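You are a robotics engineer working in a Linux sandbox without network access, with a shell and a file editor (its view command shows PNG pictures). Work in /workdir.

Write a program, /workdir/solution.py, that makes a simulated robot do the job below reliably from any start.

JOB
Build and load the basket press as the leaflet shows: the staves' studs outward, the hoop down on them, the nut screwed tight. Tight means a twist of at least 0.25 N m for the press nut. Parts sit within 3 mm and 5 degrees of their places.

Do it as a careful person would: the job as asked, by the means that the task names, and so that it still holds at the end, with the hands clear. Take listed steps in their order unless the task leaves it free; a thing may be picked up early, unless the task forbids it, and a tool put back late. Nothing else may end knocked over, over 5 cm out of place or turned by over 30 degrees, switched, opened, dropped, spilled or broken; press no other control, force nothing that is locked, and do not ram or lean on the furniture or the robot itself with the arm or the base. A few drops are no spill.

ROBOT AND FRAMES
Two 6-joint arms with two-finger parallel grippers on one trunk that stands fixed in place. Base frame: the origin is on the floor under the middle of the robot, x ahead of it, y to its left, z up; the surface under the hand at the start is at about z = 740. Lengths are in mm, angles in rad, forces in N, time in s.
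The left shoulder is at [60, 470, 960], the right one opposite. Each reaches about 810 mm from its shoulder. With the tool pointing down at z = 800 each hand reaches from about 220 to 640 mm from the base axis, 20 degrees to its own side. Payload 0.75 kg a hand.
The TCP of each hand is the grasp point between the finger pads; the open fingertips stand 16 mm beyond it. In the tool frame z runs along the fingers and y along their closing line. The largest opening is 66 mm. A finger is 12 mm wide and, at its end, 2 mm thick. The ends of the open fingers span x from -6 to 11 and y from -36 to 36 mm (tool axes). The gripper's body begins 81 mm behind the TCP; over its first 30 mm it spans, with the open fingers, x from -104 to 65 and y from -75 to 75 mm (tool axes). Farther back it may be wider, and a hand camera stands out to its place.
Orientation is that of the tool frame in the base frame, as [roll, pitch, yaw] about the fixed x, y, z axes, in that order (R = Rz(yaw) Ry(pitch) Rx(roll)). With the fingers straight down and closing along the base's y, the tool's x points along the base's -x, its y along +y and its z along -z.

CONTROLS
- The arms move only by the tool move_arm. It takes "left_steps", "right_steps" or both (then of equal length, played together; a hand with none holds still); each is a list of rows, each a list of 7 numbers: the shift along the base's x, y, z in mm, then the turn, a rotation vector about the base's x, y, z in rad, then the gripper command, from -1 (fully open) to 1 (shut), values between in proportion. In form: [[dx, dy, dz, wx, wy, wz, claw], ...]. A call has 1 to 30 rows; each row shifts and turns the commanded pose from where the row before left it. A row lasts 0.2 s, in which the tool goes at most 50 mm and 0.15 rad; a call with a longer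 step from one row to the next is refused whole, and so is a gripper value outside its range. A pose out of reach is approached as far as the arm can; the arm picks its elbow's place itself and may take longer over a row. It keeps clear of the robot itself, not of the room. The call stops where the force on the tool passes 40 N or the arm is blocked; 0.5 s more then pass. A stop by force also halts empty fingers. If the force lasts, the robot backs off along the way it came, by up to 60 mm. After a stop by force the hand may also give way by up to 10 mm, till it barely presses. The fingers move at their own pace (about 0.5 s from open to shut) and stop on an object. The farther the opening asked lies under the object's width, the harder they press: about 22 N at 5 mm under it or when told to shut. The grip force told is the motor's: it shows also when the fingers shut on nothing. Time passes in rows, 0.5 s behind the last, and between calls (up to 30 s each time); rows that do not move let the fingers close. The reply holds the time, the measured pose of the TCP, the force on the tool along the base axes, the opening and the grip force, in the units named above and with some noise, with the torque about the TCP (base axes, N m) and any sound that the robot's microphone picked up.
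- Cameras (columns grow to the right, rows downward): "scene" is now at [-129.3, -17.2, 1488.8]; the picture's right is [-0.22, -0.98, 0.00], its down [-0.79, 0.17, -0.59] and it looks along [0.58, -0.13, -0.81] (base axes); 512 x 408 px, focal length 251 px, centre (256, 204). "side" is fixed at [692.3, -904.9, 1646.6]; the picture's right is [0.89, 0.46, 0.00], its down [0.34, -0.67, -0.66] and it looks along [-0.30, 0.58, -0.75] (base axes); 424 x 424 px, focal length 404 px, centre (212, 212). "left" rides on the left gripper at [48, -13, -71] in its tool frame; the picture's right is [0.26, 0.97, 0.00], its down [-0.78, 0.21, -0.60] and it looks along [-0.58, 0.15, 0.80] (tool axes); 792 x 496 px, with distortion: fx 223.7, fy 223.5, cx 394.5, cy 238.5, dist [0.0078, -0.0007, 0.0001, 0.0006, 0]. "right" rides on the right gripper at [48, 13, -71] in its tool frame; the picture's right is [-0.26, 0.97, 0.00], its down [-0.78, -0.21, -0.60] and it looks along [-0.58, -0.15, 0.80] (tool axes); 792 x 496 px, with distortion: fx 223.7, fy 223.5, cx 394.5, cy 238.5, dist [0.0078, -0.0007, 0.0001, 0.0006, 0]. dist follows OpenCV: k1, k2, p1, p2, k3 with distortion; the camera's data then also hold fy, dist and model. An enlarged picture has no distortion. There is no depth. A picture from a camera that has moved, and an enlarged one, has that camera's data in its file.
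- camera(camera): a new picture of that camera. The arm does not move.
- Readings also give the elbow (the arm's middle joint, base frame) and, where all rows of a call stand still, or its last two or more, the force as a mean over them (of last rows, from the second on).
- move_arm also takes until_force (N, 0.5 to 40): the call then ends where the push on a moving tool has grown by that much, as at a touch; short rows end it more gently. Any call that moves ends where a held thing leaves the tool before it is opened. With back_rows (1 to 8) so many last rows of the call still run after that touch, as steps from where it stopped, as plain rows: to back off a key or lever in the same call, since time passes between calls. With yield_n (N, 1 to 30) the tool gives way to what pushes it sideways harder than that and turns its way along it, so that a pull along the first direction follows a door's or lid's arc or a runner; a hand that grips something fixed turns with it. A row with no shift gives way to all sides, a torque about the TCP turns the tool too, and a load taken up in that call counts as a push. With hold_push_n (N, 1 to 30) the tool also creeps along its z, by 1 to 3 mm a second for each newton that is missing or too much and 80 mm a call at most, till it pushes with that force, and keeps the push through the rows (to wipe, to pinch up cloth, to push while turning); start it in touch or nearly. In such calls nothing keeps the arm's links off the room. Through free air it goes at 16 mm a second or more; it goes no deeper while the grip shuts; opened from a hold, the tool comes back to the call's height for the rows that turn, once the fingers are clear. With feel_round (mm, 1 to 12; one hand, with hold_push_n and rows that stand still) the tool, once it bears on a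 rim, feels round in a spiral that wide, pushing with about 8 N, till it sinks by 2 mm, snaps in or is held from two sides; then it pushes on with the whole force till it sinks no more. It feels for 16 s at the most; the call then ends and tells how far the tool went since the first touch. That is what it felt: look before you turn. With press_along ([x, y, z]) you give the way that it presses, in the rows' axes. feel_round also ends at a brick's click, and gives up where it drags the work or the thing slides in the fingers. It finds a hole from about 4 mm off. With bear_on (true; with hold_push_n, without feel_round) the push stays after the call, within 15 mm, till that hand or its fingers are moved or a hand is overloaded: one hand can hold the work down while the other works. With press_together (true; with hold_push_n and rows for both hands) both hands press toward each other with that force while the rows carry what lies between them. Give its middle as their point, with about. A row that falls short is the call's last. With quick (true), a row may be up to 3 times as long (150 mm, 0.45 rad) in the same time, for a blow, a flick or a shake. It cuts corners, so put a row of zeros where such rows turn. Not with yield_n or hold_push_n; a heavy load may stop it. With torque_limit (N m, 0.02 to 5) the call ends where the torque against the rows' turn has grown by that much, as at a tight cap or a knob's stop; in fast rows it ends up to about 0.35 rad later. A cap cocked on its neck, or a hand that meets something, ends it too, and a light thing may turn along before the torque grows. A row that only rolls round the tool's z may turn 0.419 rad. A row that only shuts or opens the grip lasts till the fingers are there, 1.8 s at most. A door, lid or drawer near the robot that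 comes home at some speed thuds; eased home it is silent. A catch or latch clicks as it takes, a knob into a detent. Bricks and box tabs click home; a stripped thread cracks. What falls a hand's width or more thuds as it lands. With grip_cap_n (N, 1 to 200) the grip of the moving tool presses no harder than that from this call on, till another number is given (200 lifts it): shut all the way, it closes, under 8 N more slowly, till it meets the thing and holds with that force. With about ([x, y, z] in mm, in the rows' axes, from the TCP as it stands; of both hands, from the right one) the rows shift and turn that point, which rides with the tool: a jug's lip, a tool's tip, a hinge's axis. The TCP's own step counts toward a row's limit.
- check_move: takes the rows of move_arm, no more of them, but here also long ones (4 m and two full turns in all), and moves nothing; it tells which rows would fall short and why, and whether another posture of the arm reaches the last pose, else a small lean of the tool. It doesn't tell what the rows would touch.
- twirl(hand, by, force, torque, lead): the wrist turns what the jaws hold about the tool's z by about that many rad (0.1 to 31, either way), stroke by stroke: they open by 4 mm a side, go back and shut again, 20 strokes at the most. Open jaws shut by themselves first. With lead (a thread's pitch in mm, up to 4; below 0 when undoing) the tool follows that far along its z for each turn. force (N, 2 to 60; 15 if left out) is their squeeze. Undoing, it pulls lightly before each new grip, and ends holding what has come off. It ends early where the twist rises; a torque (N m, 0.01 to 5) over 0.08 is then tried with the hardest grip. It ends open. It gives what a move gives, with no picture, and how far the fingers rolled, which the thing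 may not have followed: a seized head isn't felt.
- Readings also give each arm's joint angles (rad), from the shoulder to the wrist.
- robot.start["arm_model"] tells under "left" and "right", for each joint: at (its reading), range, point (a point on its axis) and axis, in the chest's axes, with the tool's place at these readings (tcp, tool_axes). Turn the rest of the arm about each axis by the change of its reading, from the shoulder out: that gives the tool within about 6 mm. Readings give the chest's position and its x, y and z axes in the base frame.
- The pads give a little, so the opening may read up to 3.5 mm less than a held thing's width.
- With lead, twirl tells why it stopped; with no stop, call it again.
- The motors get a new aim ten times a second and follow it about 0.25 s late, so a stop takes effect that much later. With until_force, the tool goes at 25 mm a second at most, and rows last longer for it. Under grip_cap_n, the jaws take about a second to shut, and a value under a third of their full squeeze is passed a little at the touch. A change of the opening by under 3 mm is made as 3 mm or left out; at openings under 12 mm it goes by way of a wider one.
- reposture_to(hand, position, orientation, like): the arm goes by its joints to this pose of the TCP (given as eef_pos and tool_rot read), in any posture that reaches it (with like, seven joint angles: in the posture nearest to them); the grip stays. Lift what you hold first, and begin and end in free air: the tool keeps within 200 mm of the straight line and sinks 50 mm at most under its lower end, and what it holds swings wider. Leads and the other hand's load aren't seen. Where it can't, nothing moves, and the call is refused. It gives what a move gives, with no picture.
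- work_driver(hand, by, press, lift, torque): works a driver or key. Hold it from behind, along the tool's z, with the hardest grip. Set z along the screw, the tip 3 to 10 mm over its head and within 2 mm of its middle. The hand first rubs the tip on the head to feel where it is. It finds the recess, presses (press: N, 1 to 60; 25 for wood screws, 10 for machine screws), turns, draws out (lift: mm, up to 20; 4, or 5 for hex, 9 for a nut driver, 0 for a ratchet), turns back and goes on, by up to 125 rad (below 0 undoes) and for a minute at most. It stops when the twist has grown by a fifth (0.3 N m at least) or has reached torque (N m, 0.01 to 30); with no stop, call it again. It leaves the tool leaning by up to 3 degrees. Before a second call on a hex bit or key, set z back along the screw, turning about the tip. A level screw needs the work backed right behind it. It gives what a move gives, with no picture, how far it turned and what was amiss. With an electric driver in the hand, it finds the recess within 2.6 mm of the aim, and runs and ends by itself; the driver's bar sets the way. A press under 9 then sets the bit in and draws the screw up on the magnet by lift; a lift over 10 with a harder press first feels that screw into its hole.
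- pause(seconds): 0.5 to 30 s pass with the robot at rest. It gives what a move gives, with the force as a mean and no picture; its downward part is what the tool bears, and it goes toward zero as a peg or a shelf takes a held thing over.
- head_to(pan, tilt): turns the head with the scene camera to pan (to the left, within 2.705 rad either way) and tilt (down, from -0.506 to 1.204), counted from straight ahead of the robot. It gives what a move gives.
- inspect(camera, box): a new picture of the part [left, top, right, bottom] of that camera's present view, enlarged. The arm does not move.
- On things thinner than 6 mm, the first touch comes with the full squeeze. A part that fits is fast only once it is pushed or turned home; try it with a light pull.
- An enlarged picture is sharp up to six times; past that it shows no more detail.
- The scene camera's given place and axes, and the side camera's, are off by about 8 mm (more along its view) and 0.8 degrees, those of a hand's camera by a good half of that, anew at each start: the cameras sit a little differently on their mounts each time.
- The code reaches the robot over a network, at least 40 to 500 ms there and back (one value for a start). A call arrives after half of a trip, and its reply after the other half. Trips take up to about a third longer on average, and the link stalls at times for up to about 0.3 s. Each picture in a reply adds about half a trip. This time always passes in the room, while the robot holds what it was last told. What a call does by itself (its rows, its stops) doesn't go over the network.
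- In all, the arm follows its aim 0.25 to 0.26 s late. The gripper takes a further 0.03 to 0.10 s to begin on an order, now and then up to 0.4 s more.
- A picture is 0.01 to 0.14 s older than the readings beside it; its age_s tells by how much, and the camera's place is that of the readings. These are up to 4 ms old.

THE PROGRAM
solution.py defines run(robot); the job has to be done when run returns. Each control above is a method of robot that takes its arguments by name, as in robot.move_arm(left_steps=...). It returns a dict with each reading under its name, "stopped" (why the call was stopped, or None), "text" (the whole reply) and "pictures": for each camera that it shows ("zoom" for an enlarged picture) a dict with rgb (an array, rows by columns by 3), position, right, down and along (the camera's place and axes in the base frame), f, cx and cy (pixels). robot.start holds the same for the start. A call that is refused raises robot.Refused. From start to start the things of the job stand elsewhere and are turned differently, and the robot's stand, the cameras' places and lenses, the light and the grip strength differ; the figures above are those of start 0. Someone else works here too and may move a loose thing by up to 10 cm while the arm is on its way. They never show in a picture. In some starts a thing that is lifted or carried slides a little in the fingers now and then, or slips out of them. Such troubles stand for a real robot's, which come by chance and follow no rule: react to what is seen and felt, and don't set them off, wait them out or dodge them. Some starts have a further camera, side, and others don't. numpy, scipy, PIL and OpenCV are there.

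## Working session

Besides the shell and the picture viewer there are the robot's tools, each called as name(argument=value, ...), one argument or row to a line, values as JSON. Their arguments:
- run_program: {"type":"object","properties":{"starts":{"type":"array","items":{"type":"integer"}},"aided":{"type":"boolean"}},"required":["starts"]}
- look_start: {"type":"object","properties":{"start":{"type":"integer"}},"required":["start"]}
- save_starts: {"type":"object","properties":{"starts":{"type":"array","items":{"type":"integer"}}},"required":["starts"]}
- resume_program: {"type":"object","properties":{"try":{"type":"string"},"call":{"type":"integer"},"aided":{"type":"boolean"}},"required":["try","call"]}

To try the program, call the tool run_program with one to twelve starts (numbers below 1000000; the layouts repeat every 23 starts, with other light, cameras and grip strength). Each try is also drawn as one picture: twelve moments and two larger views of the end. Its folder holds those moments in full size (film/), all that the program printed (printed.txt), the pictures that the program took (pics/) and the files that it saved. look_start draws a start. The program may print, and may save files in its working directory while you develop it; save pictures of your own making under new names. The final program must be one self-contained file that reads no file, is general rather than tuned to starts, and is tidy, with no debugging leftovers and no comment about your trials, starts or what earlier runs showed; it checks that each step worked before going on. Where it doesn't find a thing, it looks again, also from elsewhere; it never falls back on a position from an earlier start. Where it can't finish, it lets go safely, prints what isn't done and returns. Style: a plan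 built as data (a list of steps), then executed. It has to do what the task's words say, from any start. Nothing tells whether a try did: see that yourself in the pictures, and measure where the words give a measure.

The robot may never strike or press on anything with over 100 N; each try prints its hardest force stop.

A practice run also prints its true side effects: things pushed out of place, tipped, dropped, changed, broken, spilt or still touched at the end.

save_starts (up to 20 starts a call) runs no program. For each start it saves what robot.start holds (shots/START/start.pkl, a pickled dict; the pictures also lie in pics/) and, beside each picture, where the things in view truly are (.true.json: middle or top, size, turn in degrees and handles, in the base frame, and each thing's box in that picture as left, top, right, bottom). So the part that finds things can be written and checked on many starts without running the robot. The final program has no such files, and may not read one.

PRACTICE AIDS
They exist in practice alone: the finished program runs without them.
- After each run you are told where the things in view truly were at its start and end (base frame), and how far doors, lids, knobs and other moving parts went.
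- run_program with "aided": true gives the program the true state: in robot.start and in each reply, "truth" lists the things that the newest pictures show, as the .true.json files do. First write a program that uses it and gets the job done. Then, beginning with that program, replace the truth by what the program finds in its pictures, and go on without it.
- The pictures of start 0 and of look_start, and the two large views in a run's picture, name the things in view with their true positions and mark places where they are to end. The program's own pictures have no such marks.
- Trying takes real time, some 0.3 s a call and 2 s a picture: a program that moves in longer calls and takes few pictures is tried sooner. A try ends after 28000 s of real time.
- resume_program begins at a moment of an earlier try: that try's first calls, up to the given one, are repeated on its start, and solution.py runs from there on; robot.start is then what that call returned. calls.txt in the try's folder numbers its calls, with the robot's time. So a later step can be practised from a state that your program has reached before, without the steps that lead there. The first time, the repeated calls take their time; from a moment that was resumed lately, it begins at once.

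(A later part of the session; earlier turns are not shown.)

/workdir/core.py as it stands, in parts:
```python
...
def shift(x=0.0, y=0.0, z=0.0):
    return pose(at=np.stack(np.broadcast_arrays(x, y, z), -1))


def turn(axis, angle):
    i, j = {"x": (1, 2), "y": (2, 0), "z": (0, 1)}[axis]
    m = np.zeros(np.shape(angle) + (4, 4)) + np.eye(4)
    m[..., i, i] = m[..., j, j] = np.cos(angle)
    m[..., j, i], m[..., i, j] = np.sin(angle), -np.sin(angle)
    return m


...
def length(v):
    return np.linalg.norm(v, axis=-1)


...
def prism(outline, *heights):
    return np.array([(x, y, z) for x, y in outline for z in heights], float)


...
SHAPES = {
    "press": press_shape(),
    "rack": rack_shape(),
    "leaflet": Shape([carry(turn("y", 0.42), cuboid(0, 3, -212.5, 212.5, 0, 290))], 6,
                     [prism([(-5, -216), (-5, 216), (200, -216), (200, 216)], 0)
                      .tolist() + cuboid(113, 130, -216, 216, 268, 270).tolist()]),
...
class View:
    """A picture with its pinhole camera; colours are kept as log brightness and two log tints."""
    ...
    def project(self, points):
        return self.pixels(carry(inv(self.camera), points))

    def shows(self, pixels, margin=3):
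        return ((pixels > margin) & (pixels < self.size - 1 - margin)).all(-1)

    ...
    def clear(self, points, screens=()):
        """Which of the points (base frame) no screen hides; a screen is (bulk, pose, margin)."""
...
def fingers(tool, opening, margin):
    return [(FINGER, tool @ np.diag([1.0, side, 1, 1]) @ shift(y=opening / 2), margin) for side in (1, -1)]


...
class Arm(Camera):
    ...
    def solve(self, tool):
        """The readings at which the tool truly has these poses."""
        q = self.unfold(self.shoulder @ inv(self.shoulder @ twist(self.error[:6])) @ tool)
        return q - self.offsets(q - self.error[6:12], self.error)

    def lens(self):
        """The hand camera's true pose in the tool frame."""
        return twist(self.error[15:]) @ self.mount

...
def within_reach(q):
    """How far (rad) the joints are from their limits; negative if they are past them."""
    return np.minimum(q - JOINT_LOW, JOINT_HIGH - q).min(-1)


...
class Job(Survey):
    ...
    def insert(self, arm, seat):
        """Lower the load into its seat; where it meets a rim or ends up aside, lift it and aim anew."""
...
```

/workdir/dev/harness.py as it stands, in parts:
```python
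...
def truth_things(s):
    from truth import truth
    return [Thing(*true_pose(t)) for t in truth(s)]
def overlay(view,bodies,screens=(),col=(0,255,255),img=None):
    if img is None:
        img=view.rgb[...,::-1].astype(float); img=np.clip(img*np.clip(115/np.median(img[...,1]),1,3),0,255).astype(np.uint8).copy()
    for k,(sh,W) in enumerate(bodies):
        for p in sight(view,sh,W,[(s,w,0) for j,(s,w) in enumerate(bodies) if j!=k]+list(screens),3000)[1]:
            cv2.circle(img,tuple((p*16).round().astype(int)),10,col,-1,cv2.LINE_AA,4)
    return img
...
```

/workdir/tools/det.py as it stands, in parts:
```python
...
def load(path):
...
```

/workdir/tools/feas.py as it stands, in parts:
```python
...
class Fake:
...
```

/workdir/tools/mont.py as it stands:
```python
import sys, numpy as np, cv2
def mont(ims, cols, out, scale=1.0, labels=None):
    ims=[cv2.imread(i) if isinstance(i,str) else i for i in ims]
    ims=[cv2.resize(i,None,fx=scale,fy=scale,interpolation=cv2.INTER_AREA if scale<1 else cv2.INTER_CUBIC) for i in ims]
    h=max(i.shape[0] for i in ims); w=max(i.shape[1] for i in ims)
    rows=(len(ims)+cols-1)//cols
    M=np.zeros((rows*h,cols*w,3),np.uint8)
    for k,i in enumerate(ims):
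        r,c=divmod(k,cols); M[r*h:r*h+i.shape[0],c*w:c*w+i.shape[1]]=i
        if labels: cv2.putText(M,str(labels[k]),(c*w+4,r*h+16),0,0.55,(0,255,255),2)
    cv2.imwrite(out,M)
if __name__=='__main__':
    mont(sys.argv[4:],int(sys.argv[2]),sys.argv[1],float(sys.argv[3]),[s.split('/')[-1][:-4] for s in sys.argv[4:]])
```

```bash
cd /workdir/runs; head -50 017_start23/log.txt | cut -c1-210; grep -E "STOCK|CAL|FIX|END" 017_start2[48]/log.txt | cut -c1-260
```

```text
## 0 find_fixtures t=0
FIX [('press', array([ 384., -206.,   -0.])), ('rack', array([435.,  74.,  90.])), ('leaflet', array([ 652., -128.,   -7.]))]
## 14 calibrate t=9
   15 sighting 0.85/390 [-0.   0.   0.8 -0.2 -0.4 -0.1]
   16 sighting 0.90/226 [ 2.2  5.  -1.   0.2 -0.1 -0.1]
   19 sighting 0.75/395 [-15.5   4.8   8.5   1.7   0.6   3. ]
   21 sighting 0.83/400 [ 3.6  1.  -2.2 -0.2  0.2  0.2]
   23 sighting 0.84/393 [ 1.1 -0.4  1.9  0.1  0.  -0. ]
   25 sighting 0.88/395 [-3.7  5.  -1.6  0.4  0.5 -0. ]
   27 sighting 0.81/390 [0.5 1.  0.5 0.2 0.1 0.1]
   29 sighting 0.81/393 [ 0.2  0.2 -0.2  0.1 -0.   0. ]
   31 sighting 0.83/390 [ 0.1  0.5  0.   0.1 -0.  -0.1]
   34 sighting 0.77/225 [ 0.5  0.4 -0.2  0.1 -0.2 -0.1]
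   36 sighting 0.82/233 [ 0.4  0.1 -0.8 -0.2 -0.2 -0. ]
   38 sighting 0.89/228 [-0.  -0.6  0.1  0.  -0.1 -0. ]
   42 sighting 0.74/392 [-1.9 -5.3 11.8 -0.9  0.1  0.5]
   45 sighting 0.78/389 [-1.2  6.6 -1.8  0.7 -0.3 -0.3]
   47 sighting 0.68/393 [ 3.7  0.4 -0.4  0.1 -0.   0.3]
   49 sighting 0.74/394 [-0.2 -0.1  0.1  0.1 -0.   0.2]
   53 sighting 0.73/227 [-1.3  1.6 -0.7 -0.1 -0.1  0.1]
   55 sighting 0.77/228 [-1.  -0.4 -0.5  0.1  0.   0. ]
   58 sighting 0.84/225 [-0.4 -0.7  0.1 -0.2  0.2 -0. ]
   60 sighting 0.76/224 [-0.1 -0.5 -0.4  0.1 -0.  -0.1]
   62 sighting 0.77/227 [-0.3 -0.  -0.1 -0.1 -0.   0. ]
CAL 21 median 0.16 max [0.5 0.4 0.6 0.9 0.3 0.2 0.3 0.2 0.3 0.4 0.7 0.3 0.5 0.5 0.5 0.3 0.4 0.3 0.5 0.4 0.3] [ 383.45 -198.21    0.3 ]
## 62 take_stock t=154
STOCK 1 7 views missing ['stave'] odd parcel[ 444. -878.  740.]~block[ 115. -139.   -0.    0.    0.  -25.] 31s
STOCK 2 13 views missing [] odd parcel[ 444. -878.  740.]~block[ 115. -139.   -0.    0.    0.  -25.] 39s
## 117 fill parcel t=272
== 117 parcel 1 right from [ 444. -878.  740.] to [ 411. -198.  790.] more 0 cost 1.5 w 36.4 pad [-15.   0.  71.] lean 30 swivel 0.00 0.6s
   120 locate 0.29/233 [-12.5  -7.8  -0.   -0.    0.1  -2.2]
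PRINT Trouble: a parcel is not where it was
    at pick < fill < attempt
STOCK 3 7 views missing ['stave'] odd parcel[ 444. -878.  740.]~block[ 116. -139.   -0.    0.    0.  -25.] 19s
STOCK 4 13 views missing [] odd parcel[ 444. -878.  740.]~block[ 116. -139.   -0.    0.    0.  -25.] 33s
== 176 parcel 1 right from [ 444. -878.  740.] to [ 411. -198.  790.] more 0 cost 1.5 w 36.4 pad [-15.   0.  71.] lean 30 swivel 0.00 0.2s
   179 locate 0.29/232 [-8.9 -4.9  0.1 -0.   0.  -2.6]
PRINT Trouble: a parcel is not where it was
    at pick < fill < attempt
STOCK 5 7 views missing [] odd parcel[ 444. -878.  740.]~block[ 115. -139.   -0.    0.    0.  -25.] stave[ 231. -228.  740.]~stave[  -1.    1.   -0.   -0.    0. -163.] 22s
== 212 parcel 1 right from [ 444. -878.  740.] to [ 411. -198.  790.] more 0 cost 1.5 w 36.4 pad [-15.   0.  71.] lean 30 swivel 0.00 0.6s
   216 locate 0.30/233 [-8.7 -5.6 -0.  -0.   0.1 -2.7]
PRINT Trouble: a parcel is not where it was
    at pick < fill < attempt
STOCK 6 7 views missing ['stave'] odd parcel[ 444. -878.  740.]~block[ 115. -139.   -0.    0.    0.  -25.] 22s
STOCK 7 13 views missing ['stave'] odd parcel[ 444. -878.  740.]~block[ 115. -139.   -0.    0.    0.  -25.] 34s
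STOCK 8 19 views missing [] odd parcel[ 444. -878.  740.]~block[ 115. -139.   -0.    0.    0.  -25.] 45s
== 294 parcel 1 right from [ 444. -878.  740.] to [ 411. -198.  790.] more 0 cost 1.5 w 36.4 pad [-15.   0.  71.] lean 30 swivel 0.00 0.2s
   297 locate 0.29/233 [-7.4 -3.4  0.  -0.   0.1 -2.8]
PRINT Trouble: a parcel is not where it was
017_start24/log.txt:FIX [('press', array([ 407., -198.,    3.])), ('rack', array([451.,  88.,  90.])), ('leaflet', array([ 706., -273.,  -15.]))]
017_start24/log.txt:CAL 21 median 0.16 max [0.2 0.5 0.7 0.5 0.6 0.6 0.7 0.5 0.7 0.4 0.6 0.8 0.6 1.1 0.9 0.3 0.3 0.8 0.3 0.7 0.2] [ 375.02 -199.12   -0.1 ]
017_start24/log.txt:STOCK 1 7 views missing ['stave', 'stave'] odd stave[ 382. -313.  743.]~stave[-5. -2.  3. -0. -0. -7.] hoop[ 433. -444.  740.]~hoop[  2.   5.   0.  -0.  -0. -45.] 28s
017_start24/log.txt:STOCK 2 13 views missing [] odd hoop[ 433. -444.  740.]~hoop[  2.   5.   0.  -0.  -0. 135.] stave[ 382. -313.  741.]~stave[-5. -2.  1. -0. -0. -8.] 47s
017_start24/log.txt:STOCK 3 7 views missing [] odd hoop[ 433. -444.  740.]~hoop[  1.   5.   0.  -0.   0. 135.] 9s
017_start24/log.txt:STOCK 4 7 views missing [] odd hoop[ 433. -444.  740.]~hoop[  1.   5.   0.  -0.  -0. -45.] 9s
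017_start24/log.txt:STOCK 5 7 views missing [] odd hoop[ 433. -444.  740.]~hoop[  2.   4.   0.  -0.  -0. -45.] 7s
017_start24/log.txt:STOCK 6 7 views missing [] odd hoop[ 433. -444.  740.]~hoop[  1.   5.   0.  -0.   0. 135.] 8s
017_start24/log.txt:STOCK 7 7 views missing [] odd nut[230. -51. 741.]~nut[  0.   5.   1.   0.   0. -14.] hoop[ 433. -444.  740.]~hoop[  1.   5.   0.  -0.  -0. -45.] 10s
017_start24/log.txt:END 893 calls t=1518 real 1007
017_start28/log.txt:FIX [('press', array([433., -57.,  -0.])), ('rack', array([486., 223.,  90.])), ('leaflet', array([714., -52.,  -3.]))]
017_start28/log.txt:CAL 21 median 0.20 max [0.6 0.3 0.4 0.3 0.5 0.4 0.4 0.2 0.9 0.4 0.6 0.4 0.4 0.2 0.4 0.5 0.6 1.3 0.3 0.3 0.6] [433.1  -52.3   -0.07]
017_start28/log.txt:STOCK 1 7 views missing ['parcel'] odd 31s
017_start28/log.txt:STOCK 2 13 views missing [] odd 46s
017_start28/log.txt:STOCK 3 7 views missing [] odd stave[261. -41. 740.]~parcel[59. -2.  0.  0. -0. -8.] 22s
017_start28/log.txt:STOCK 4 7 views missing [] odd stave[258. -42. 741.]~parcel[58.  1.  1.  0. -0. -8.] 21s
017_start28/log.txt:STOCK 5 7 views missing ['stave', 'stave'] odd stave[286. -42. 751.]~parcel[ 53. -27.  11. -86.   6.  -7.] 21s
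017_start28/log.txt:STOCK 6 13 views missing [] odd stave[284. -42. 744.]~parcel[ 54. -25.   4. -86.   7.  -8.] 33s
017_start28/log.txt:STOCK 7 7 views missing [] odd stave[253.  19. 745.]~stave[-52.  46.   5. -69.  62. -67.] stave[288. -43. 748.]~parcel[ 52. -28.   8. -86.   6.  -7.] board[ 379. -404.  731.]~board[-8.  4. -9.  0.  0. -0.] 19s
017_start28/log.txt:END 637 calls t=1310 real 936
```

```bash
cd /workdir/runs; awk '/fill parcel/{f=1} f' 017_start28/log.txt | cut -c1-200 | grep -v "^      off" | head -120 | awk '{print substr($0,1,170)}' | grep -vE "in_hand 0.[5-9]|locate 0.[5-9]|gauge 0.[5-9].*\| 0.[5-9]"
```

```text
## 118 fill parcel t=296
== 118 parcel 1 right from [ 271. -101.  740.] to [461. -52. 790.] more 0 cost 1.5 w 36.4 pad [15.  0. 71.] lean 30 swivel 0.00 0.3s
      settle False 5 [-0.8  0.5  0.2 -0.1 -0.2  0.3]
   146 confirm 0.84/378 [-0.2  0.4  0.2 -0.1  0.1  0. ] | 0.60/211 [ 0.5  0.4 -0.2  0.2  0.7  0.2]
      sits True [0.  0.5 0.  0.  0.  0.2]
== 146 parcel 0 left from [286. 244. 740.] to [ 260. -120.  740.] more 1 cost 3.1 w 36.4 pad [ 0.  0. 71.] lean 15 swivel 0.00 0.6s
== 166 parcel 0 right from [ 261. -123.  740.] to [406. -52. 790.] more 0 cost 1.5 w 36.4 pad [-15.   0.  71.] lean 30 swivel 0.00 0.2s
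   191 confirm 0.66/582 [ 0.2 -0.3 -0.1  0.  -0.1 -0. ] | 0.60/207 [-0.8  0.6 -0.2  0.1 -0.5 -0.7]
      sits True [-0.4  0.6  0.   0.   0.  -0.7]
## 191 fill stave t=461
== 191 stave 7 left from [458. 424. 740.] to [260. -40. 740.] more 1 cost 3.7 w 10 pad [ 0.  0. 92.] lean 1 swivel 0.00 3.3s
      settle False 5 [ 0.1 -2.4 -2.   0.2  0.1  0.1]
== 214 stave 7 right from [261. -40. 740.] to [473. -12. 790.] more 0 cost 1.9 w 36 pad [ 0.  0. 93.] lean 15 swivel 0.00 2.2s
PRINT Trouble: the right arm finds no free way
    at route < travel < approach < fill < attempt
STOCK 3 7 views missing [] odd stave[261. -41. 740.]~parcel[59. -2.  0.  0. -0. -8.] 22s
== 270 stave 7 right from [261. -41. 740.] to [473. -12. 790.] more 0 cost 1.9 w 36 pad [ 0.  0. 93.] lean 15 swivel 0.00 2.5s
      settle False 5 [-1.2 -1.1  0.5  0.1  0.1 -0.2]
PRINT Trouble: the right arm finds no free way
    at route < travel < approach < fill < attempt
STOCK 4 7 views missing [] odd stave[258. -42. 741.]~parcel[58.  1.  1.  0. -0. -8.] 21s
== 327 stave 7 right from [258. -42. 741.] to [473. -12. 790.] more 0 cost 1.9 w 36 pad [ 0.  0. 93.] lean 15 swivel 0.00 2.4s
PRINT Trouble: the stave has left the fingers
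    at in_hand < pick < fill < attempt
STOCK 5 7 views missing ['stave', 'stave'] odd stave[286. -42. 751.]~parcel[ 53. -27.  11. -86.   6.  -7.] 21s
STOCK 6 13 views missing [] odd stave[284. -42. 744.]~parcel[ 54. -25.   4. -86.   7.  -8.] 33s
== 400 stave 7 left from [316.  52. 740.] to [260.  40. 740.] more 1 cost 3.7 w 10 pad [ 0.  0. 92.] lean 1 swivel 0.00 2.8s
== 419 stave 7 right from [259.  38. 740.] to [473. -12. 790.] more 0 cost 1.9 w 36 pad [ 0.  0. 93.] lean 15 swivel 0.00 2.7s
      settle False 5 [ 1.5 -0.2  1.8  0.2  0.2 -0.1]
      settle False 5 [-1.8  0.5 -2.6  0.  -0.3  0. ]
      settle False 5 [ 0.8 -0.8  0.9  0.1  0.1 -0.2]
      settle False 5 [-2.3 -0.6 -2.   0.3 -0.3  0.2]
   497 gauge 0.75/45 [ 0.1 -0.2  0.3 -0.   1.9  0.6] | 0.48/182 [ 0.8  1.  -0.4  0.1 -0.1 -0.2]
   504 gauge 0.77/41 [ 0.1 -0.   0.5 -0.1  1.9  0.3] | 0.49/169 [ 0.6  0.9 -0.1  0.  -0.  -0.2]
   509 gauge 0.00/0 [ 0.  0.  0.  0. -0. -0.] | 0.00/0 [0. 0. 0. 0. 0. 0.] | 0.50/150 [-1.2 -1.1  0.4  0.1  0.3  0.1]
   511 gauge 0.75/54 [ 3.1  0.4  2.  -0.5  0.4  0. ] | 0.42/104 [-1.2 -1.2  0.2 -0.1  0.5  0. ]
      settle False 5 [-4.2 -0.  -1.4  0.  -0.6 -0.2]
   518 gauge 0.79/38 [ 0.1 -0.1  0.4 -0.   2.   0.1] | 0.44/151 [ 0.3  0.9 -0.1  0.  -0.   0. ]
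   520 gauge 0.65/60 [ 1.   0.6 -1.4 -0.2  0.7  0. ] | 0.46/113 [-1.4 -1.5  0.5 -0.2  0.5 -0. ]
      settle False 5 [-1.2 -0.3  0.1  0.2 -0.4 -0.1]
   527 gauge 0.00/0 [0. 0. 0. 0. 0. 0.] | 0.00/0 [0. 0. 0. 0. 0. 0.] | 0.47/131 [-0.9 -1.2  0.5  0.2  0.2 -0. ]
   529 gauge 0.77/46 [ 0.1 -0.1  0.6 -0.   1.9 -0.2] | 0.45/125 [ 0.4  0.9 -0.2 -0.   0.  -0.1]
   535 gauge 0.00/0 [ 0. -0. -0.  0. -0.  0.] | 0.00/0 [0. 0. 0. 0. 0. 0.] | 0.43/114 [-1.1 -1.   0.5  0.1  0.3  0. ]
   537 gauge 0.76/45 [ 1.9  1.1 -1.6  0.2  2.7  0.3] | 0.37/109 [ 0.4  0.7 -0.  -0.   0.  -0.2]
   542 gauge 0.00/0 [ 0.  0.  0.  0.  0. -0.] | 0.00/0 [0. 0. 0. 0. 0. 0.] | 0.40/62 [-1.4 -1.3  0.3  0.2  0.3  0.4]
   544 gauge 0.72/65 [ 0.7 -0.3 -0.3  0.2  1.8  0.1] | 0.47/75 [ 0.1 -3.8 -0.4 -0.9 -0.3  0.4]
PRINT Trouble: the stave does not go into its place
    at insert < fill < attempt
   553 locate 0.25/111 [-3.3 -2.7 -1.5 -0.7 -3.   1.4]
PRINT Trouble: the stave does not stand where it was set down
    at set_down < let_go < attempt
STOCK 7 7 views missing [] odd stave[253.  19. 745.]~stave[-52.  46.   5. -69.  62. -67.] stave[288. -43. 748.]~parcel[ 52. -28.   8. -86.   6.  -7.] board[ 379. -404.  7
== 589 stave 7 left from [435.  76. 739.] to [ 260. -120.  740.] more 1 cost 3.9 w 10 pad [ 0.  0. 92.] lean 15 swivel 0.00 3.4s
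== 613 stave 7 right from [ 257. -119.  740.] to [473. -12. 790.] more 0 cost 1.9 w 36 pad [ 0.  0. 93.] lean 15 swivel 0.00 2.8s
PRINT Trouble: the right arm finds no free way
    at route < travel < approach < fill < attempt
PRINT Not done: stand the staves in their slots, studs outward; lower the hoop onto the studs; lay in the half boards; lay on the blocks; set the nut on the spindle; scre
END 637 calls t=1310 real 936
```

View /workdir/runs/017_start23/stock1.jpg

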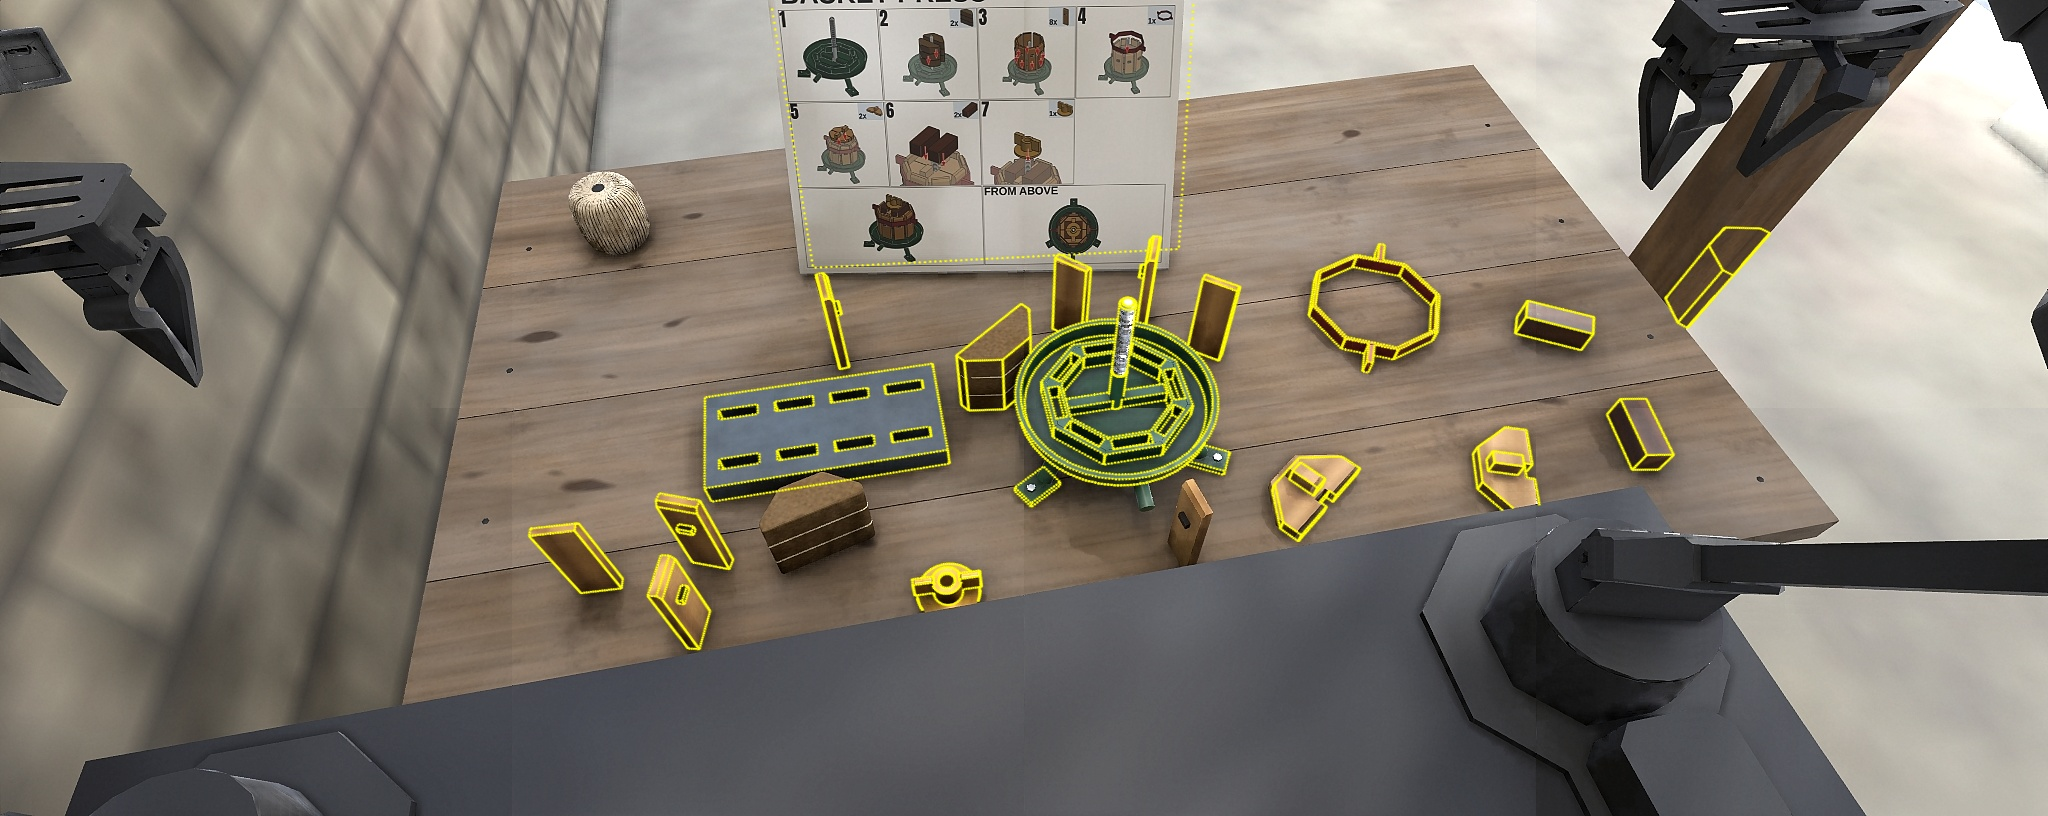

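```bash
cd /workdir; python3 - <<'E'
import pickle
d=pickle.load(open('shots/5/start.pkl','rb')); m=d['arm_model']['right']
print([j['range'] for j in m['joints']] if 'joints' in m else m)
E
awk 'NR>1' runs/017_start28/log.txt | awk '/== 419/{f=1} f' | grep -E "off" | head -24 | cut -c1-150; cd runs/017_start28; python3 ../../tools/mont.py /tmp/m.png 3 0.65 $(ls o04[3-6]*.jpg | head -6)
```

```text
{'at': [1.09031, 0.56095, 0.0, 0.67422, 0.00122, 1.923, 1.08525], 'range': [[-3.05433, 3.05433], [-1.81514, 1.22173], [0.0, 0.0], [0.03491, 3.10669], [-3.05433, 3.05433], [-1.8326, 2.19911], [-3.05433, 3.05433]], 'point': [[60.0, -470.0, -48.1], [60.0, -470.0, 0.0], [60.0, -470.0, 0.0], [157.1, -283.8, 222.3], [244.4, -116.3, 288.2], [288.0, -32.6, 321.2], [287.1, -34.1, 216.4]], 'axis': [[0.0, 0.0, 1.0], [-0.8867, 0.4623, 0.0], [0.0, 0.0, 0.0], [-0.8867, 0.4623, 0.0], [0.4365, 0.8372, 0.3294], [-0.8869, 0.4619, 0.0011], [-0.0086, -0.0141, -0.9999]], 'slides': [False, False, False, False, False, False, False], 'tcp': [286.4, -35.4, 121.5], 'tool_axes': [[-1.0, -0.0046, 0.0079], [-0.0047, 0.9999, -0.0141], [-0.0078, -0.0141, -0.9999]]}
      off [  0.1 -10.6  27.3  -5.7  -0.2   0.5] held [ 1.  -5.1 -1.2 -4.3 -0.4 -0. ] w 34.9 F [8.3 8.1 0.1]
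      off [ 0.6 -2.4 14.7 -2.  -0.   0.2] held [ 1.2 -8.8 -0.2 -6.9 -0.5  0.2] w 34.9 F [ 1.1  2.9 10.2]
      off [ 0.9 -3.2 23.2 -1.5 -0.   0.3] held [ 1.1 -8.  -0.5 -6.3 -0.4  0.4] w 34.9 F [ 2.   0.2 -3. ]
      off [-1.1 11.8 19.1  8.7  0.4  0.7] held [ 0.4  1.   2.6  1.3 -0.   1. ] w 34.9 F [1.8 1.  9.7]
      off [ 0.2  9.1 27.6  5.6 -0.7  0.4] held [ 1.6 -4.   2.5 -2.1 -1.2  0.8] w 34.9 F [3.6 4.4 0. ]
      off [ 2.6  3.3 18.4  1.  -1.8 -3. ] held [ 3.8 -5.9  3.6 -2.3 -3.  -2.1] w 34.9 F [ 2.2  2.3 10.4]
      off [ 2.1  2.7 24.5  0.8 -1.8 -3.2] held [ 3.4 -6.5  4.7 -2.4 -3.1 -2.3] w 34.9 F [-1.7 -1.5 -1.9]
      off [ 1.   2.  17.9 -1.8 -0.6 -0.8] held [  4.1 -12.5   5.3  -6.   -3.7  -3. ] w 34.9 F [ 4.2  4.9 12.1]
      off [ 1.3  1.  25.  -1.8 -0.7 -1.3] held [  4.  -13.2   5.7  -5.9  -3.7  -3. ] w 34.9 F [-0.8 -1.2 -1.6]
      off [ 0.6  1.9 15.7 -2.6  0.3  0.3] held [  4.6 -17.1   4.6 -10.1  -3.4  -3.1] w 34.9 F [1.2 1.3 9.2]
      off [ 0.2 -1.8 28.  -3.1  0.1  0.2] held [  4.2 -18.2   5.5 -10.4  -3.5  -3.1] w 34.9 F [ 0.1  0.2 -2.4]
      off [-0.2  1.4 17.8 -0.9 -0.3  0.1] held [  3.7 -22.9   6.8 -12.8  -3.5  -3.4] w 34.9 F [2.7 3.5 9.5]
      off [ 0.6 -1.1 26.1 -1.8 -0.5 -0.5] held [  3.  -26.    8.7 -13.8  -3.6  -3.5] w 34.9 F [ 1.  -0.2 -2.8]
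      off [ 0.8  1.8 17.9 -0.7 -0.5 -0.1] held [  4.2 -28.4   8.7 -15.6  -4.2  -3.9] w 34.9 F [1.4 1.5 8.7]
      off [ 1.2  1.  28.4 -1.4 -0.3 -0.4] held [  2.7 -31.4  10.6 -16.4  -3.8  -3.5] w 34.9 F [ 0.8 -0.2 -2.7]
      off [ 0.   1.1 17.4 -0.8  0.7 -0.8] held [  2.4 -34.1  11.3 -18.2  -3.7  -4. ] w 34.9 F [1.7 1.1 9.6]
      off [ 0.5 -1.3 25.7 -1.4  0.7 -1.1] held [  1.2 -36.9  13.4 -18.9  -3.5  -3.9] w 34.9 F [ 0.9  0.7 -2.9]
      off [-0.   2.3 19.3 -0.5 -0.1  0.3] held [  0.9 -39.5  14.2 -20.9  -3.4  -4. ] w 34.9 F [-1.1 -0.6  8.8]
      off [ 1.8  3.7 26.9 -0.6 -0.6 -0.3] held [  0.8 -40.3  15.3 -21.3  -3.4  -4.1] w 34.9 F [ 0.1  0.8 -3.5]
      off [ 0.7  6.1 19.1  1.  -0.   0.1] held [  0.8 -40.3  15.3 -21.3  -3.4  -4.1] w 34.9 F [-0.5  0.1  8.9]
      off [ 1.   6.3 23.7  0.9  0.1  0.1] held [ -0.2 -43.3  12.8 -21.7  -3.   -3.8] w 34.9 F [ 0.1  1.3 -2.7]
      off [-0.9  1.6 19.6 -0.5  0.3  0.1] held [ -0.3 -46.1  14.  -23.7  -3.   -3.9] w 34.9 F [1.2 0.6 9. ]
      off [ 1.2  2.4 26.7 -0.9 -0.1  0. ] held [ -1.1 -48.4  15.7 -24.5  -2.8  -3.8] w 34.9 F [ 0.6  0.7 -3.3]
      off [-0.2  4.3 18.7  1.1 -0.   0.5] held [ -1.1 -48.4  15.7 -24.5  -2.8  -3.8] w 34.9 F [0.7 0.  9.6]
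```

View /tmp/m.png

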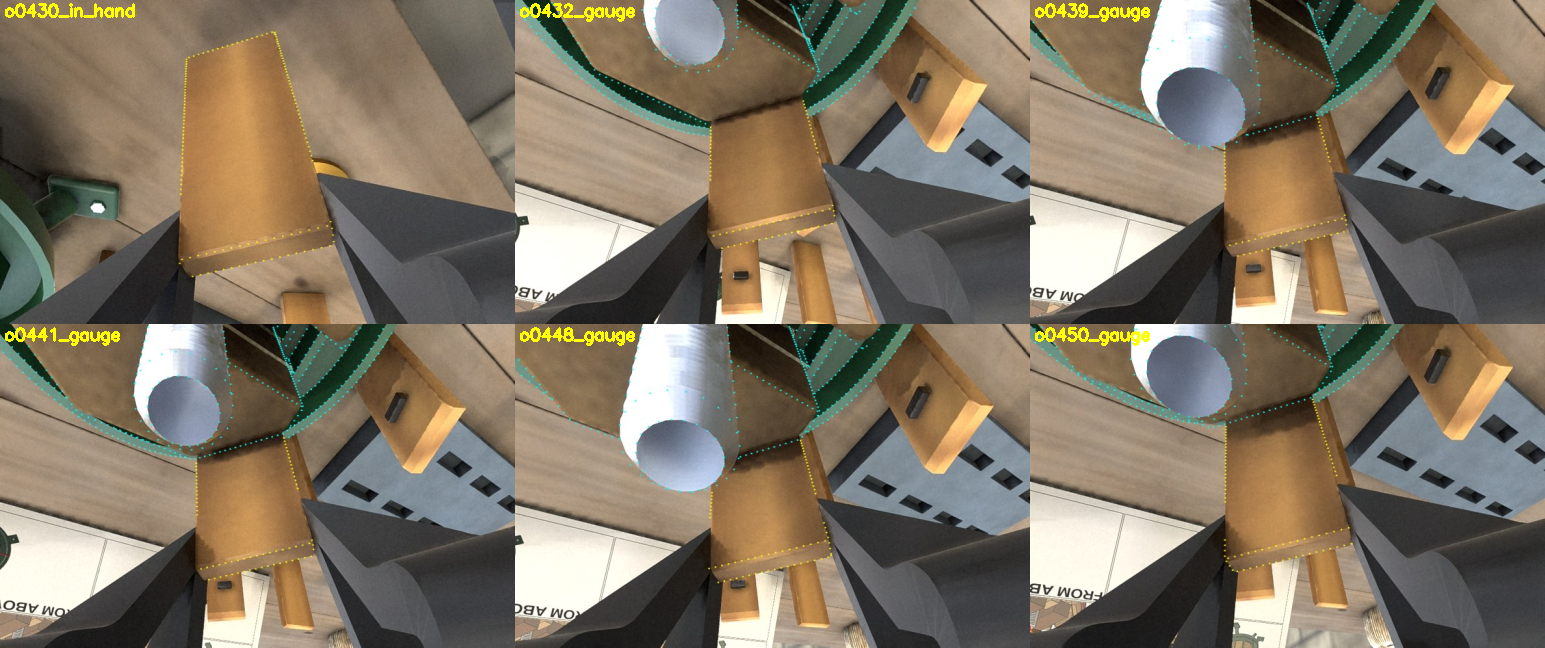

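```bash
cd /workdir/runs/017_start28; awk '/== 327/{f=1} f' log.txt | head -6 | cut -c1-200; sed -n '326,342p' calls.txt | cut -c1-200; ls pics | awk '$0>="330" && $0<"345"'; grep -c "" calls.txt; grep -E "STOPPED|SOUND" ../017_*/log.txt | cut -c1-200
```

```text
== 327 stave 7 right from [258. -42. 741.] to [473. -12. 790.] more 0 cost 1.9 w 36 pad [ 0.  0. 93.] lean 15 swivel 0.00 2.4s
   332 locate 0.84/214 [ 0.5  0.1  0.5  0.1  0.3 -0.7]
PRINT Trouble: the stave has left the fingers
    at in_hand < pick < fill < attempt
STOCK 5 7 views missing ['stave', 'stave'] odd stave[286. -42. 751.]~parcel[ 53. -27.  11. -86.   6.  -7.] 21s
STOCK 6 13 views missing [] odd stave[284. -42. 744.]~parcel[ 54. -25.   4. -86.   7.  -8.] 33s
326 722.5 s inspect
327 722.7 s inspect
328 752.4 s move_arm
329 754.0 s move_arm
330 760.8 s move_arm
331 763.2 s move_arm
332 763.4 s inspect
333 765.0 s move_arm
334 766.0 s move_arm
335 767.3 s move_arm
336 768.4 s move_arm
337 769.5 s move_arm
338 771.8 s move_arm
339 773.8 s move_arm
340 775.3 s move_arm
341 776.3 s move_arm
342 777.8 s move_arm
330_zoom.json
330_zoom.png
337_zoom.json
337_zoom.png
340_zoom.json
340_zoom.png
341_zoom.json
341_zoom.png
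342_zoom.json
342_zoom.png
343_zoom.json
343_zoom.png
344_zoom.json
344_zoom.png
637
```

```bash
cd /workdir/runs/017_start28; python3 ../../tools/mont.py /tmp/m.png 3 0.6 o0332_locate.jpg pics/330_zoom.png pics/337_zoom.png; ls o02[0-9]*; grep -nE "in_hand|locate" log.txt | sed -n 8,20p | cut -c1-150; sed -n '343,348p' calls.txt
```

```text
o0205_in_hand.jpg
o0208_in_hand.jpg
o0214_locate.jpg
o0218_locate.jpg
o0229_in_hand.jpg
o0232_in_hand.jpg
o0238_locate.jpg
o0275_locate.jpg
o0286_in_hand.jpg
o0289_in_hand.jpg
o0295_locate.jpg
49:   177 in_hand 0.64/232 [ 0.1 -0.2 -1.  -0.3  0.4 -0. ]
60:   194 locate 0.70/192 [ 0.7  0.8  0.4  0.2 -0.   0.4]
62:   205 in_hand 0.67/171 [ 0.  -0.3  2.5 -0.7 -0.  -0.1]
63:   208 in_hand 0.73/173 [-0.1  1.1  1.   0.5  0.3 -0.1]
64:   214 locate 0.74/204 [ 0.2  1.1 -0.3 -0.   0.1 -0.2]
66:   218 locate 0.82/166 [ 0.1  0.2  1.2  0.1  0.3 -0.1]
67:   229 in_hand 0.74/146 [ 0.5  0.1 -0.9  0.   0.1 -0. ]
70:   232 in_hand 0.77/145 [ 0.3  0.3  0.9  0.1 -0.1 -0. ]
71:   238 locate 0.83/166 [0.9 0.  0.  0.  0.  0.1]
74:   275 locate 0.80/166 [ 0.6  0.3  0.5 -0.1  0.2 -1.4]
76:   286 in_hand 0.75/147 [ 1.2 -0.1 -0.4 -0.9 -0.1  0.4]
79:   289 in_hand 0.80/146 [-0.1  0.4 -0.1  0.2 -0.   0.1]
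80:   295 locate 0.80/166 [ 0.9 -0.2 -0.1 -0.   0.   0. ]
343 777.9 s inspect
344 779.0 s move_arm
345 781.5 s move_arm
346 788.2 s move_arm
347 790.5 s move_arm
348 790.6 s inspect
```

View /tmp/m.png

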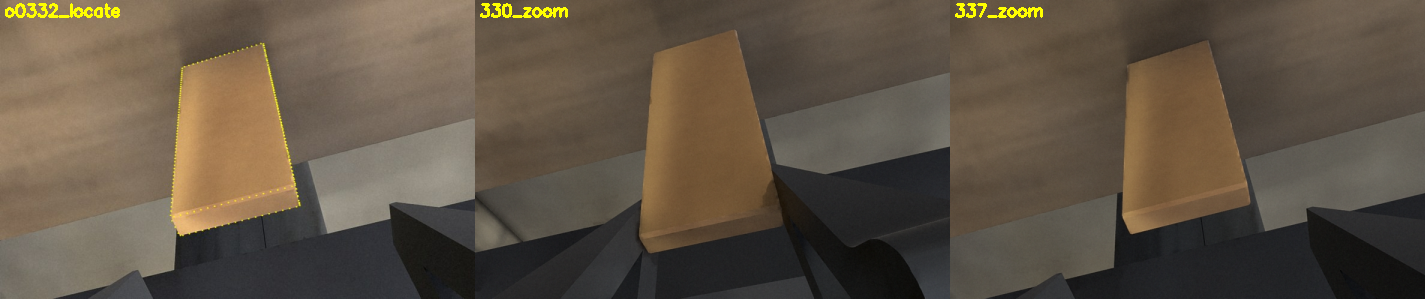

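```bash
cd /workdir/runs/017_start28; cat pics/330_zoom.json | head -c 500; echo; cat > /workdir/tools/pic.py <<'E'
import sys,glob,os
def pics(run):
    calls=[l.split() for l in open(run+'/calls.txt')]; ins=[int(c[0]) for c in calls if c[3]=='inspect']
    return dict(zip(ins,sorted(glob.glob(run+'/pics/*_zoom.png'),key=lambda f:int(os.path.basename(f).split('_')[0]))))
if __name__=='__main__':
    P=pics(sys.argv[1]); print(*[P[min(P,key=lambda k:abs(k-int(a)))] for a in sys.argv[2:]])
E
python3 ../../tools/mont.py /tmp/m.png 3 0.6 $(python3 ../../tools/pic.py . 332 343 348); ls pics | wc -l; grep -c inspect calls.txt
```

```text
{"position": [321.2, -58.2, 924.6], "right": [-0.2616, -0.9644, 0.0401], "down": [-0.5525, 0.1837, 0.8131], "along": [-0.7914, 0.1905, -0.5808], "f": 606.9, "cx": 390.9, "cy": 412.5, "age_s": 0.022}
464
228
```

View /tmp/m.png

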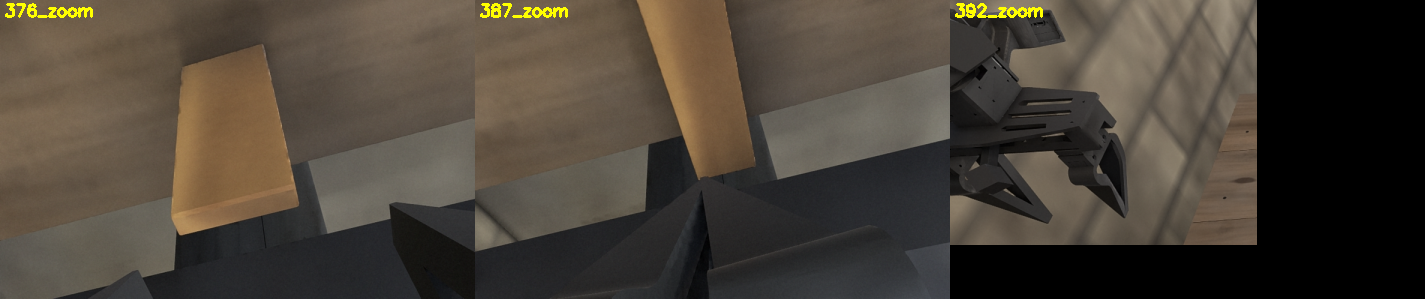

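```bash
cd /workdir; cat > tools/stock.py <<'E'
import sys; sys.path.insert(0,'/workdir/dev')
import harness; from harness import *
def unpack(d): return View(cv2.imdecode(d['png'],1),d['f'],d['centre'],d['camera'],d['screens'])
def load(path):
    d=pickle.load(open(path,'rb')); return [unpack(v) for v in d['views']],[(SHAPES[k],w) for k,w in d['known']],d['wanted']
E
python3 - <<'E'
import sys; sys.path.insert(0,'tools')
from stock import *; from mont import mont
V,K,W=load('runs/017_start23/stock1.pkl')
mont([overlay(v,K[:1]) for v in V[1:]],2,'/tmp/m.png',0.55,list(range(6)))
E
```

```text
(no output)
```

View /tmp/m.png

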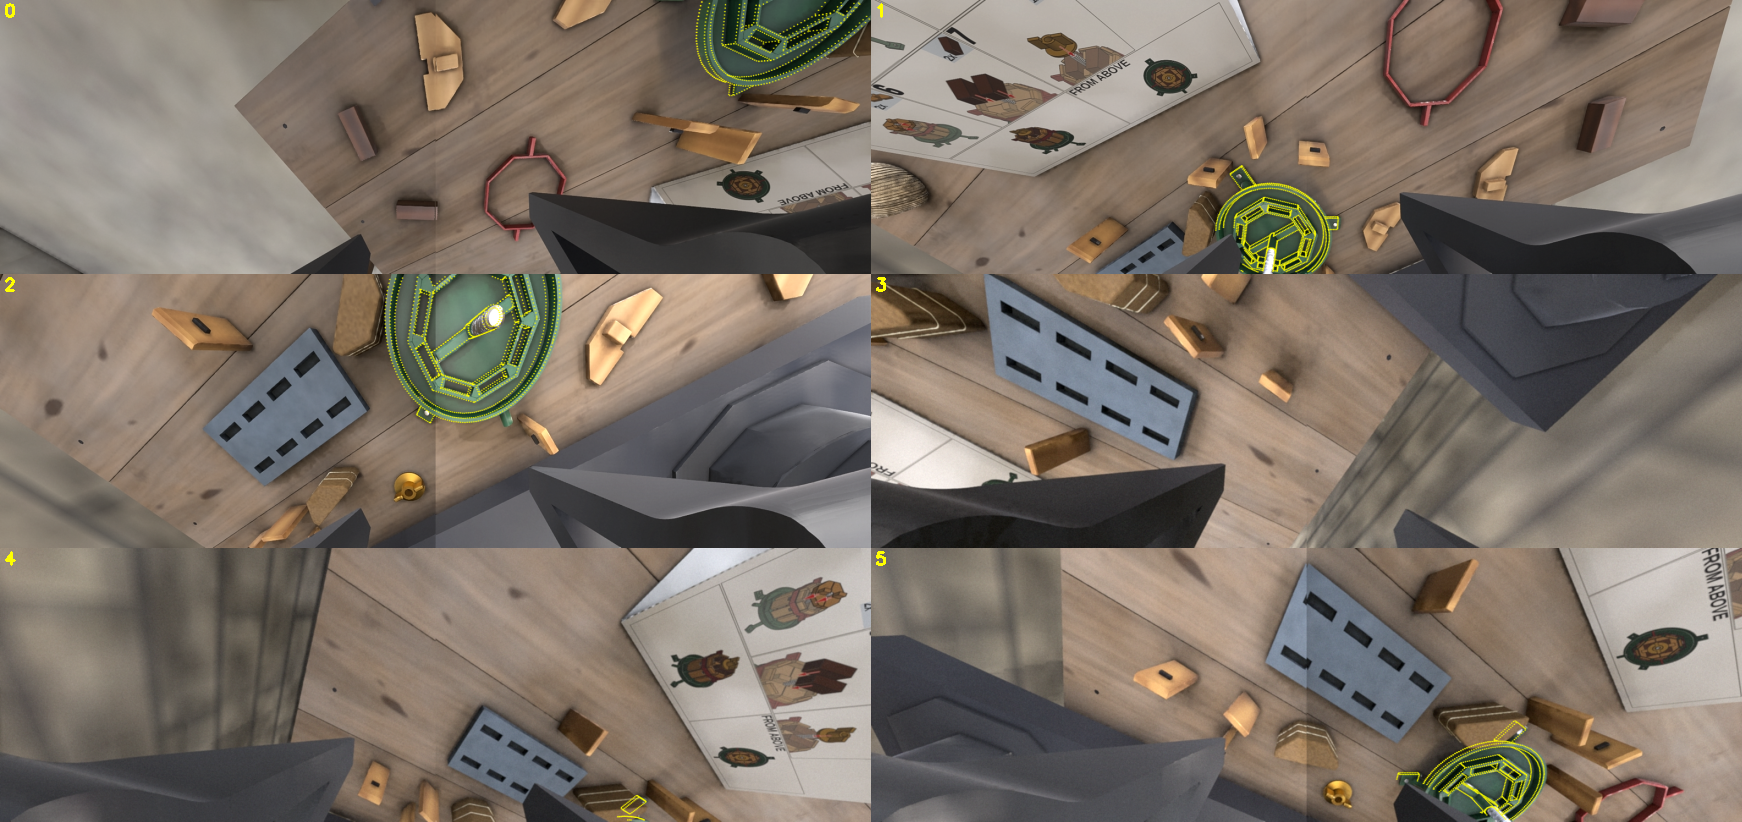

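```bash
cd /workdir; export OMP_NUM_THREADS=1; cat > /tmp/cov.py <<'E'
import sys; sys.path.insert(0,'/workdir/tools')
from feas import *
d=pickle.load(open('/workdir/shots/0/start.pkl','rb')); job=Job(Fake(d))
P=prism(np.mgrid[200:690:25,-760:460:25].reshape(2,-1).T,BENCH)
T=np.array([t.where[:3,3] for s in range(23) for t in truth_things(s)])
P=P[length(P[:,None]-T).min(1)<45]
blank=np.zeros((124,396,3))
C=[]
for arm in job.arms:
  for x,y,h,l in product(range(240,561,40),range(-640,481,40),(0,PI/2,PI,-PI/2),(0,.25)):
    if y*arm.side<-100*(1 if arm.side<0 else .5)+0*0 and not(arm.side<0 and y<=0): continue
    tool=shift(x,y,BENCH+350)@turn('y',-l)@turn('z',h-.27*arm.side)@DOWN
    if within_reach(arm.solve(tool))<.12: continue
    v=View(blank,arm.f/2,arm.centre/2,tool@arm.lens(),fingers(tool,4,1.5)+[(DECK,SAME,3)])
    ok=np.ones(len(P),bool)
    for z in(0,100): ok&=v.shows(v.project(P+(0,0,z)))&v.clear(P+(0,0,z))
    ray=P-v.camera[:3,3]; q=ok*np.minimum(1,520/length(ray))**2*np.where(length(ray[:,:2])<90,.6,1)
    C.append(((arm.name,x,y,round(h,2),l),q,ray))
Q=np.array([c[1] for c in C]); print(len(C),len(P))
def val(s): return np.exp(-1.2*s).mean(-1)
for n in(6,8):
  S=[]
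  for it in range(4*n):
    if len(S)==n: S.pop(0)
    base=Q[S].sum(0); v=val(base+Q)
    for k in S: v[[i for i,c in enumerate(C) if abs(c[0][1]-C[k][0][1])+abs(c[0][2]-C[k][0][2])<200]]=9
    S.append(int(np.argmin(v)))
  s=Q[S].sum(0); print(sorted(C[k][0] for k in S),np.percentile(s,(0,2,10,50)).round(2),P[np.argsort(s)[:4],:2].tolist())
E
python3 /tmp/cov.py
```

```text
1504 831
[('left', 480, 160, 0, 0.25), ('right', 240, -360, 0, 0.25), ('right', 240, -40, 0, 0.25), ('right', 280, -200, 0, 0), ('right', 400, -280, 0, 0.25), ('right', 520, -200, 3.14, 0.25)] [0.   0.86 1.39 2.59] [[200.0, -710.0], [200.0, -235.0], [200.0, -210.0], [600.0, -735.0]]
[('left', 240, 0, 0, 0.25), ('left', 480, 160, 0, 0.25), ('right', 240, -320, 0, 0.25), ('right', 280, -480, 0, 0), ('right', 280, -160, 0, 0), ('right', 400, -80, 0, 0.25), ('right', 480, -360, 0, 0.25), ('right', 520, -200, 3.14, 0.25)] [0.85 1.19 1.77 3.27] [[200.0, 215.0], [275.0, 365.0], [250.0, 365.0], [275.0, 340.0]]
```

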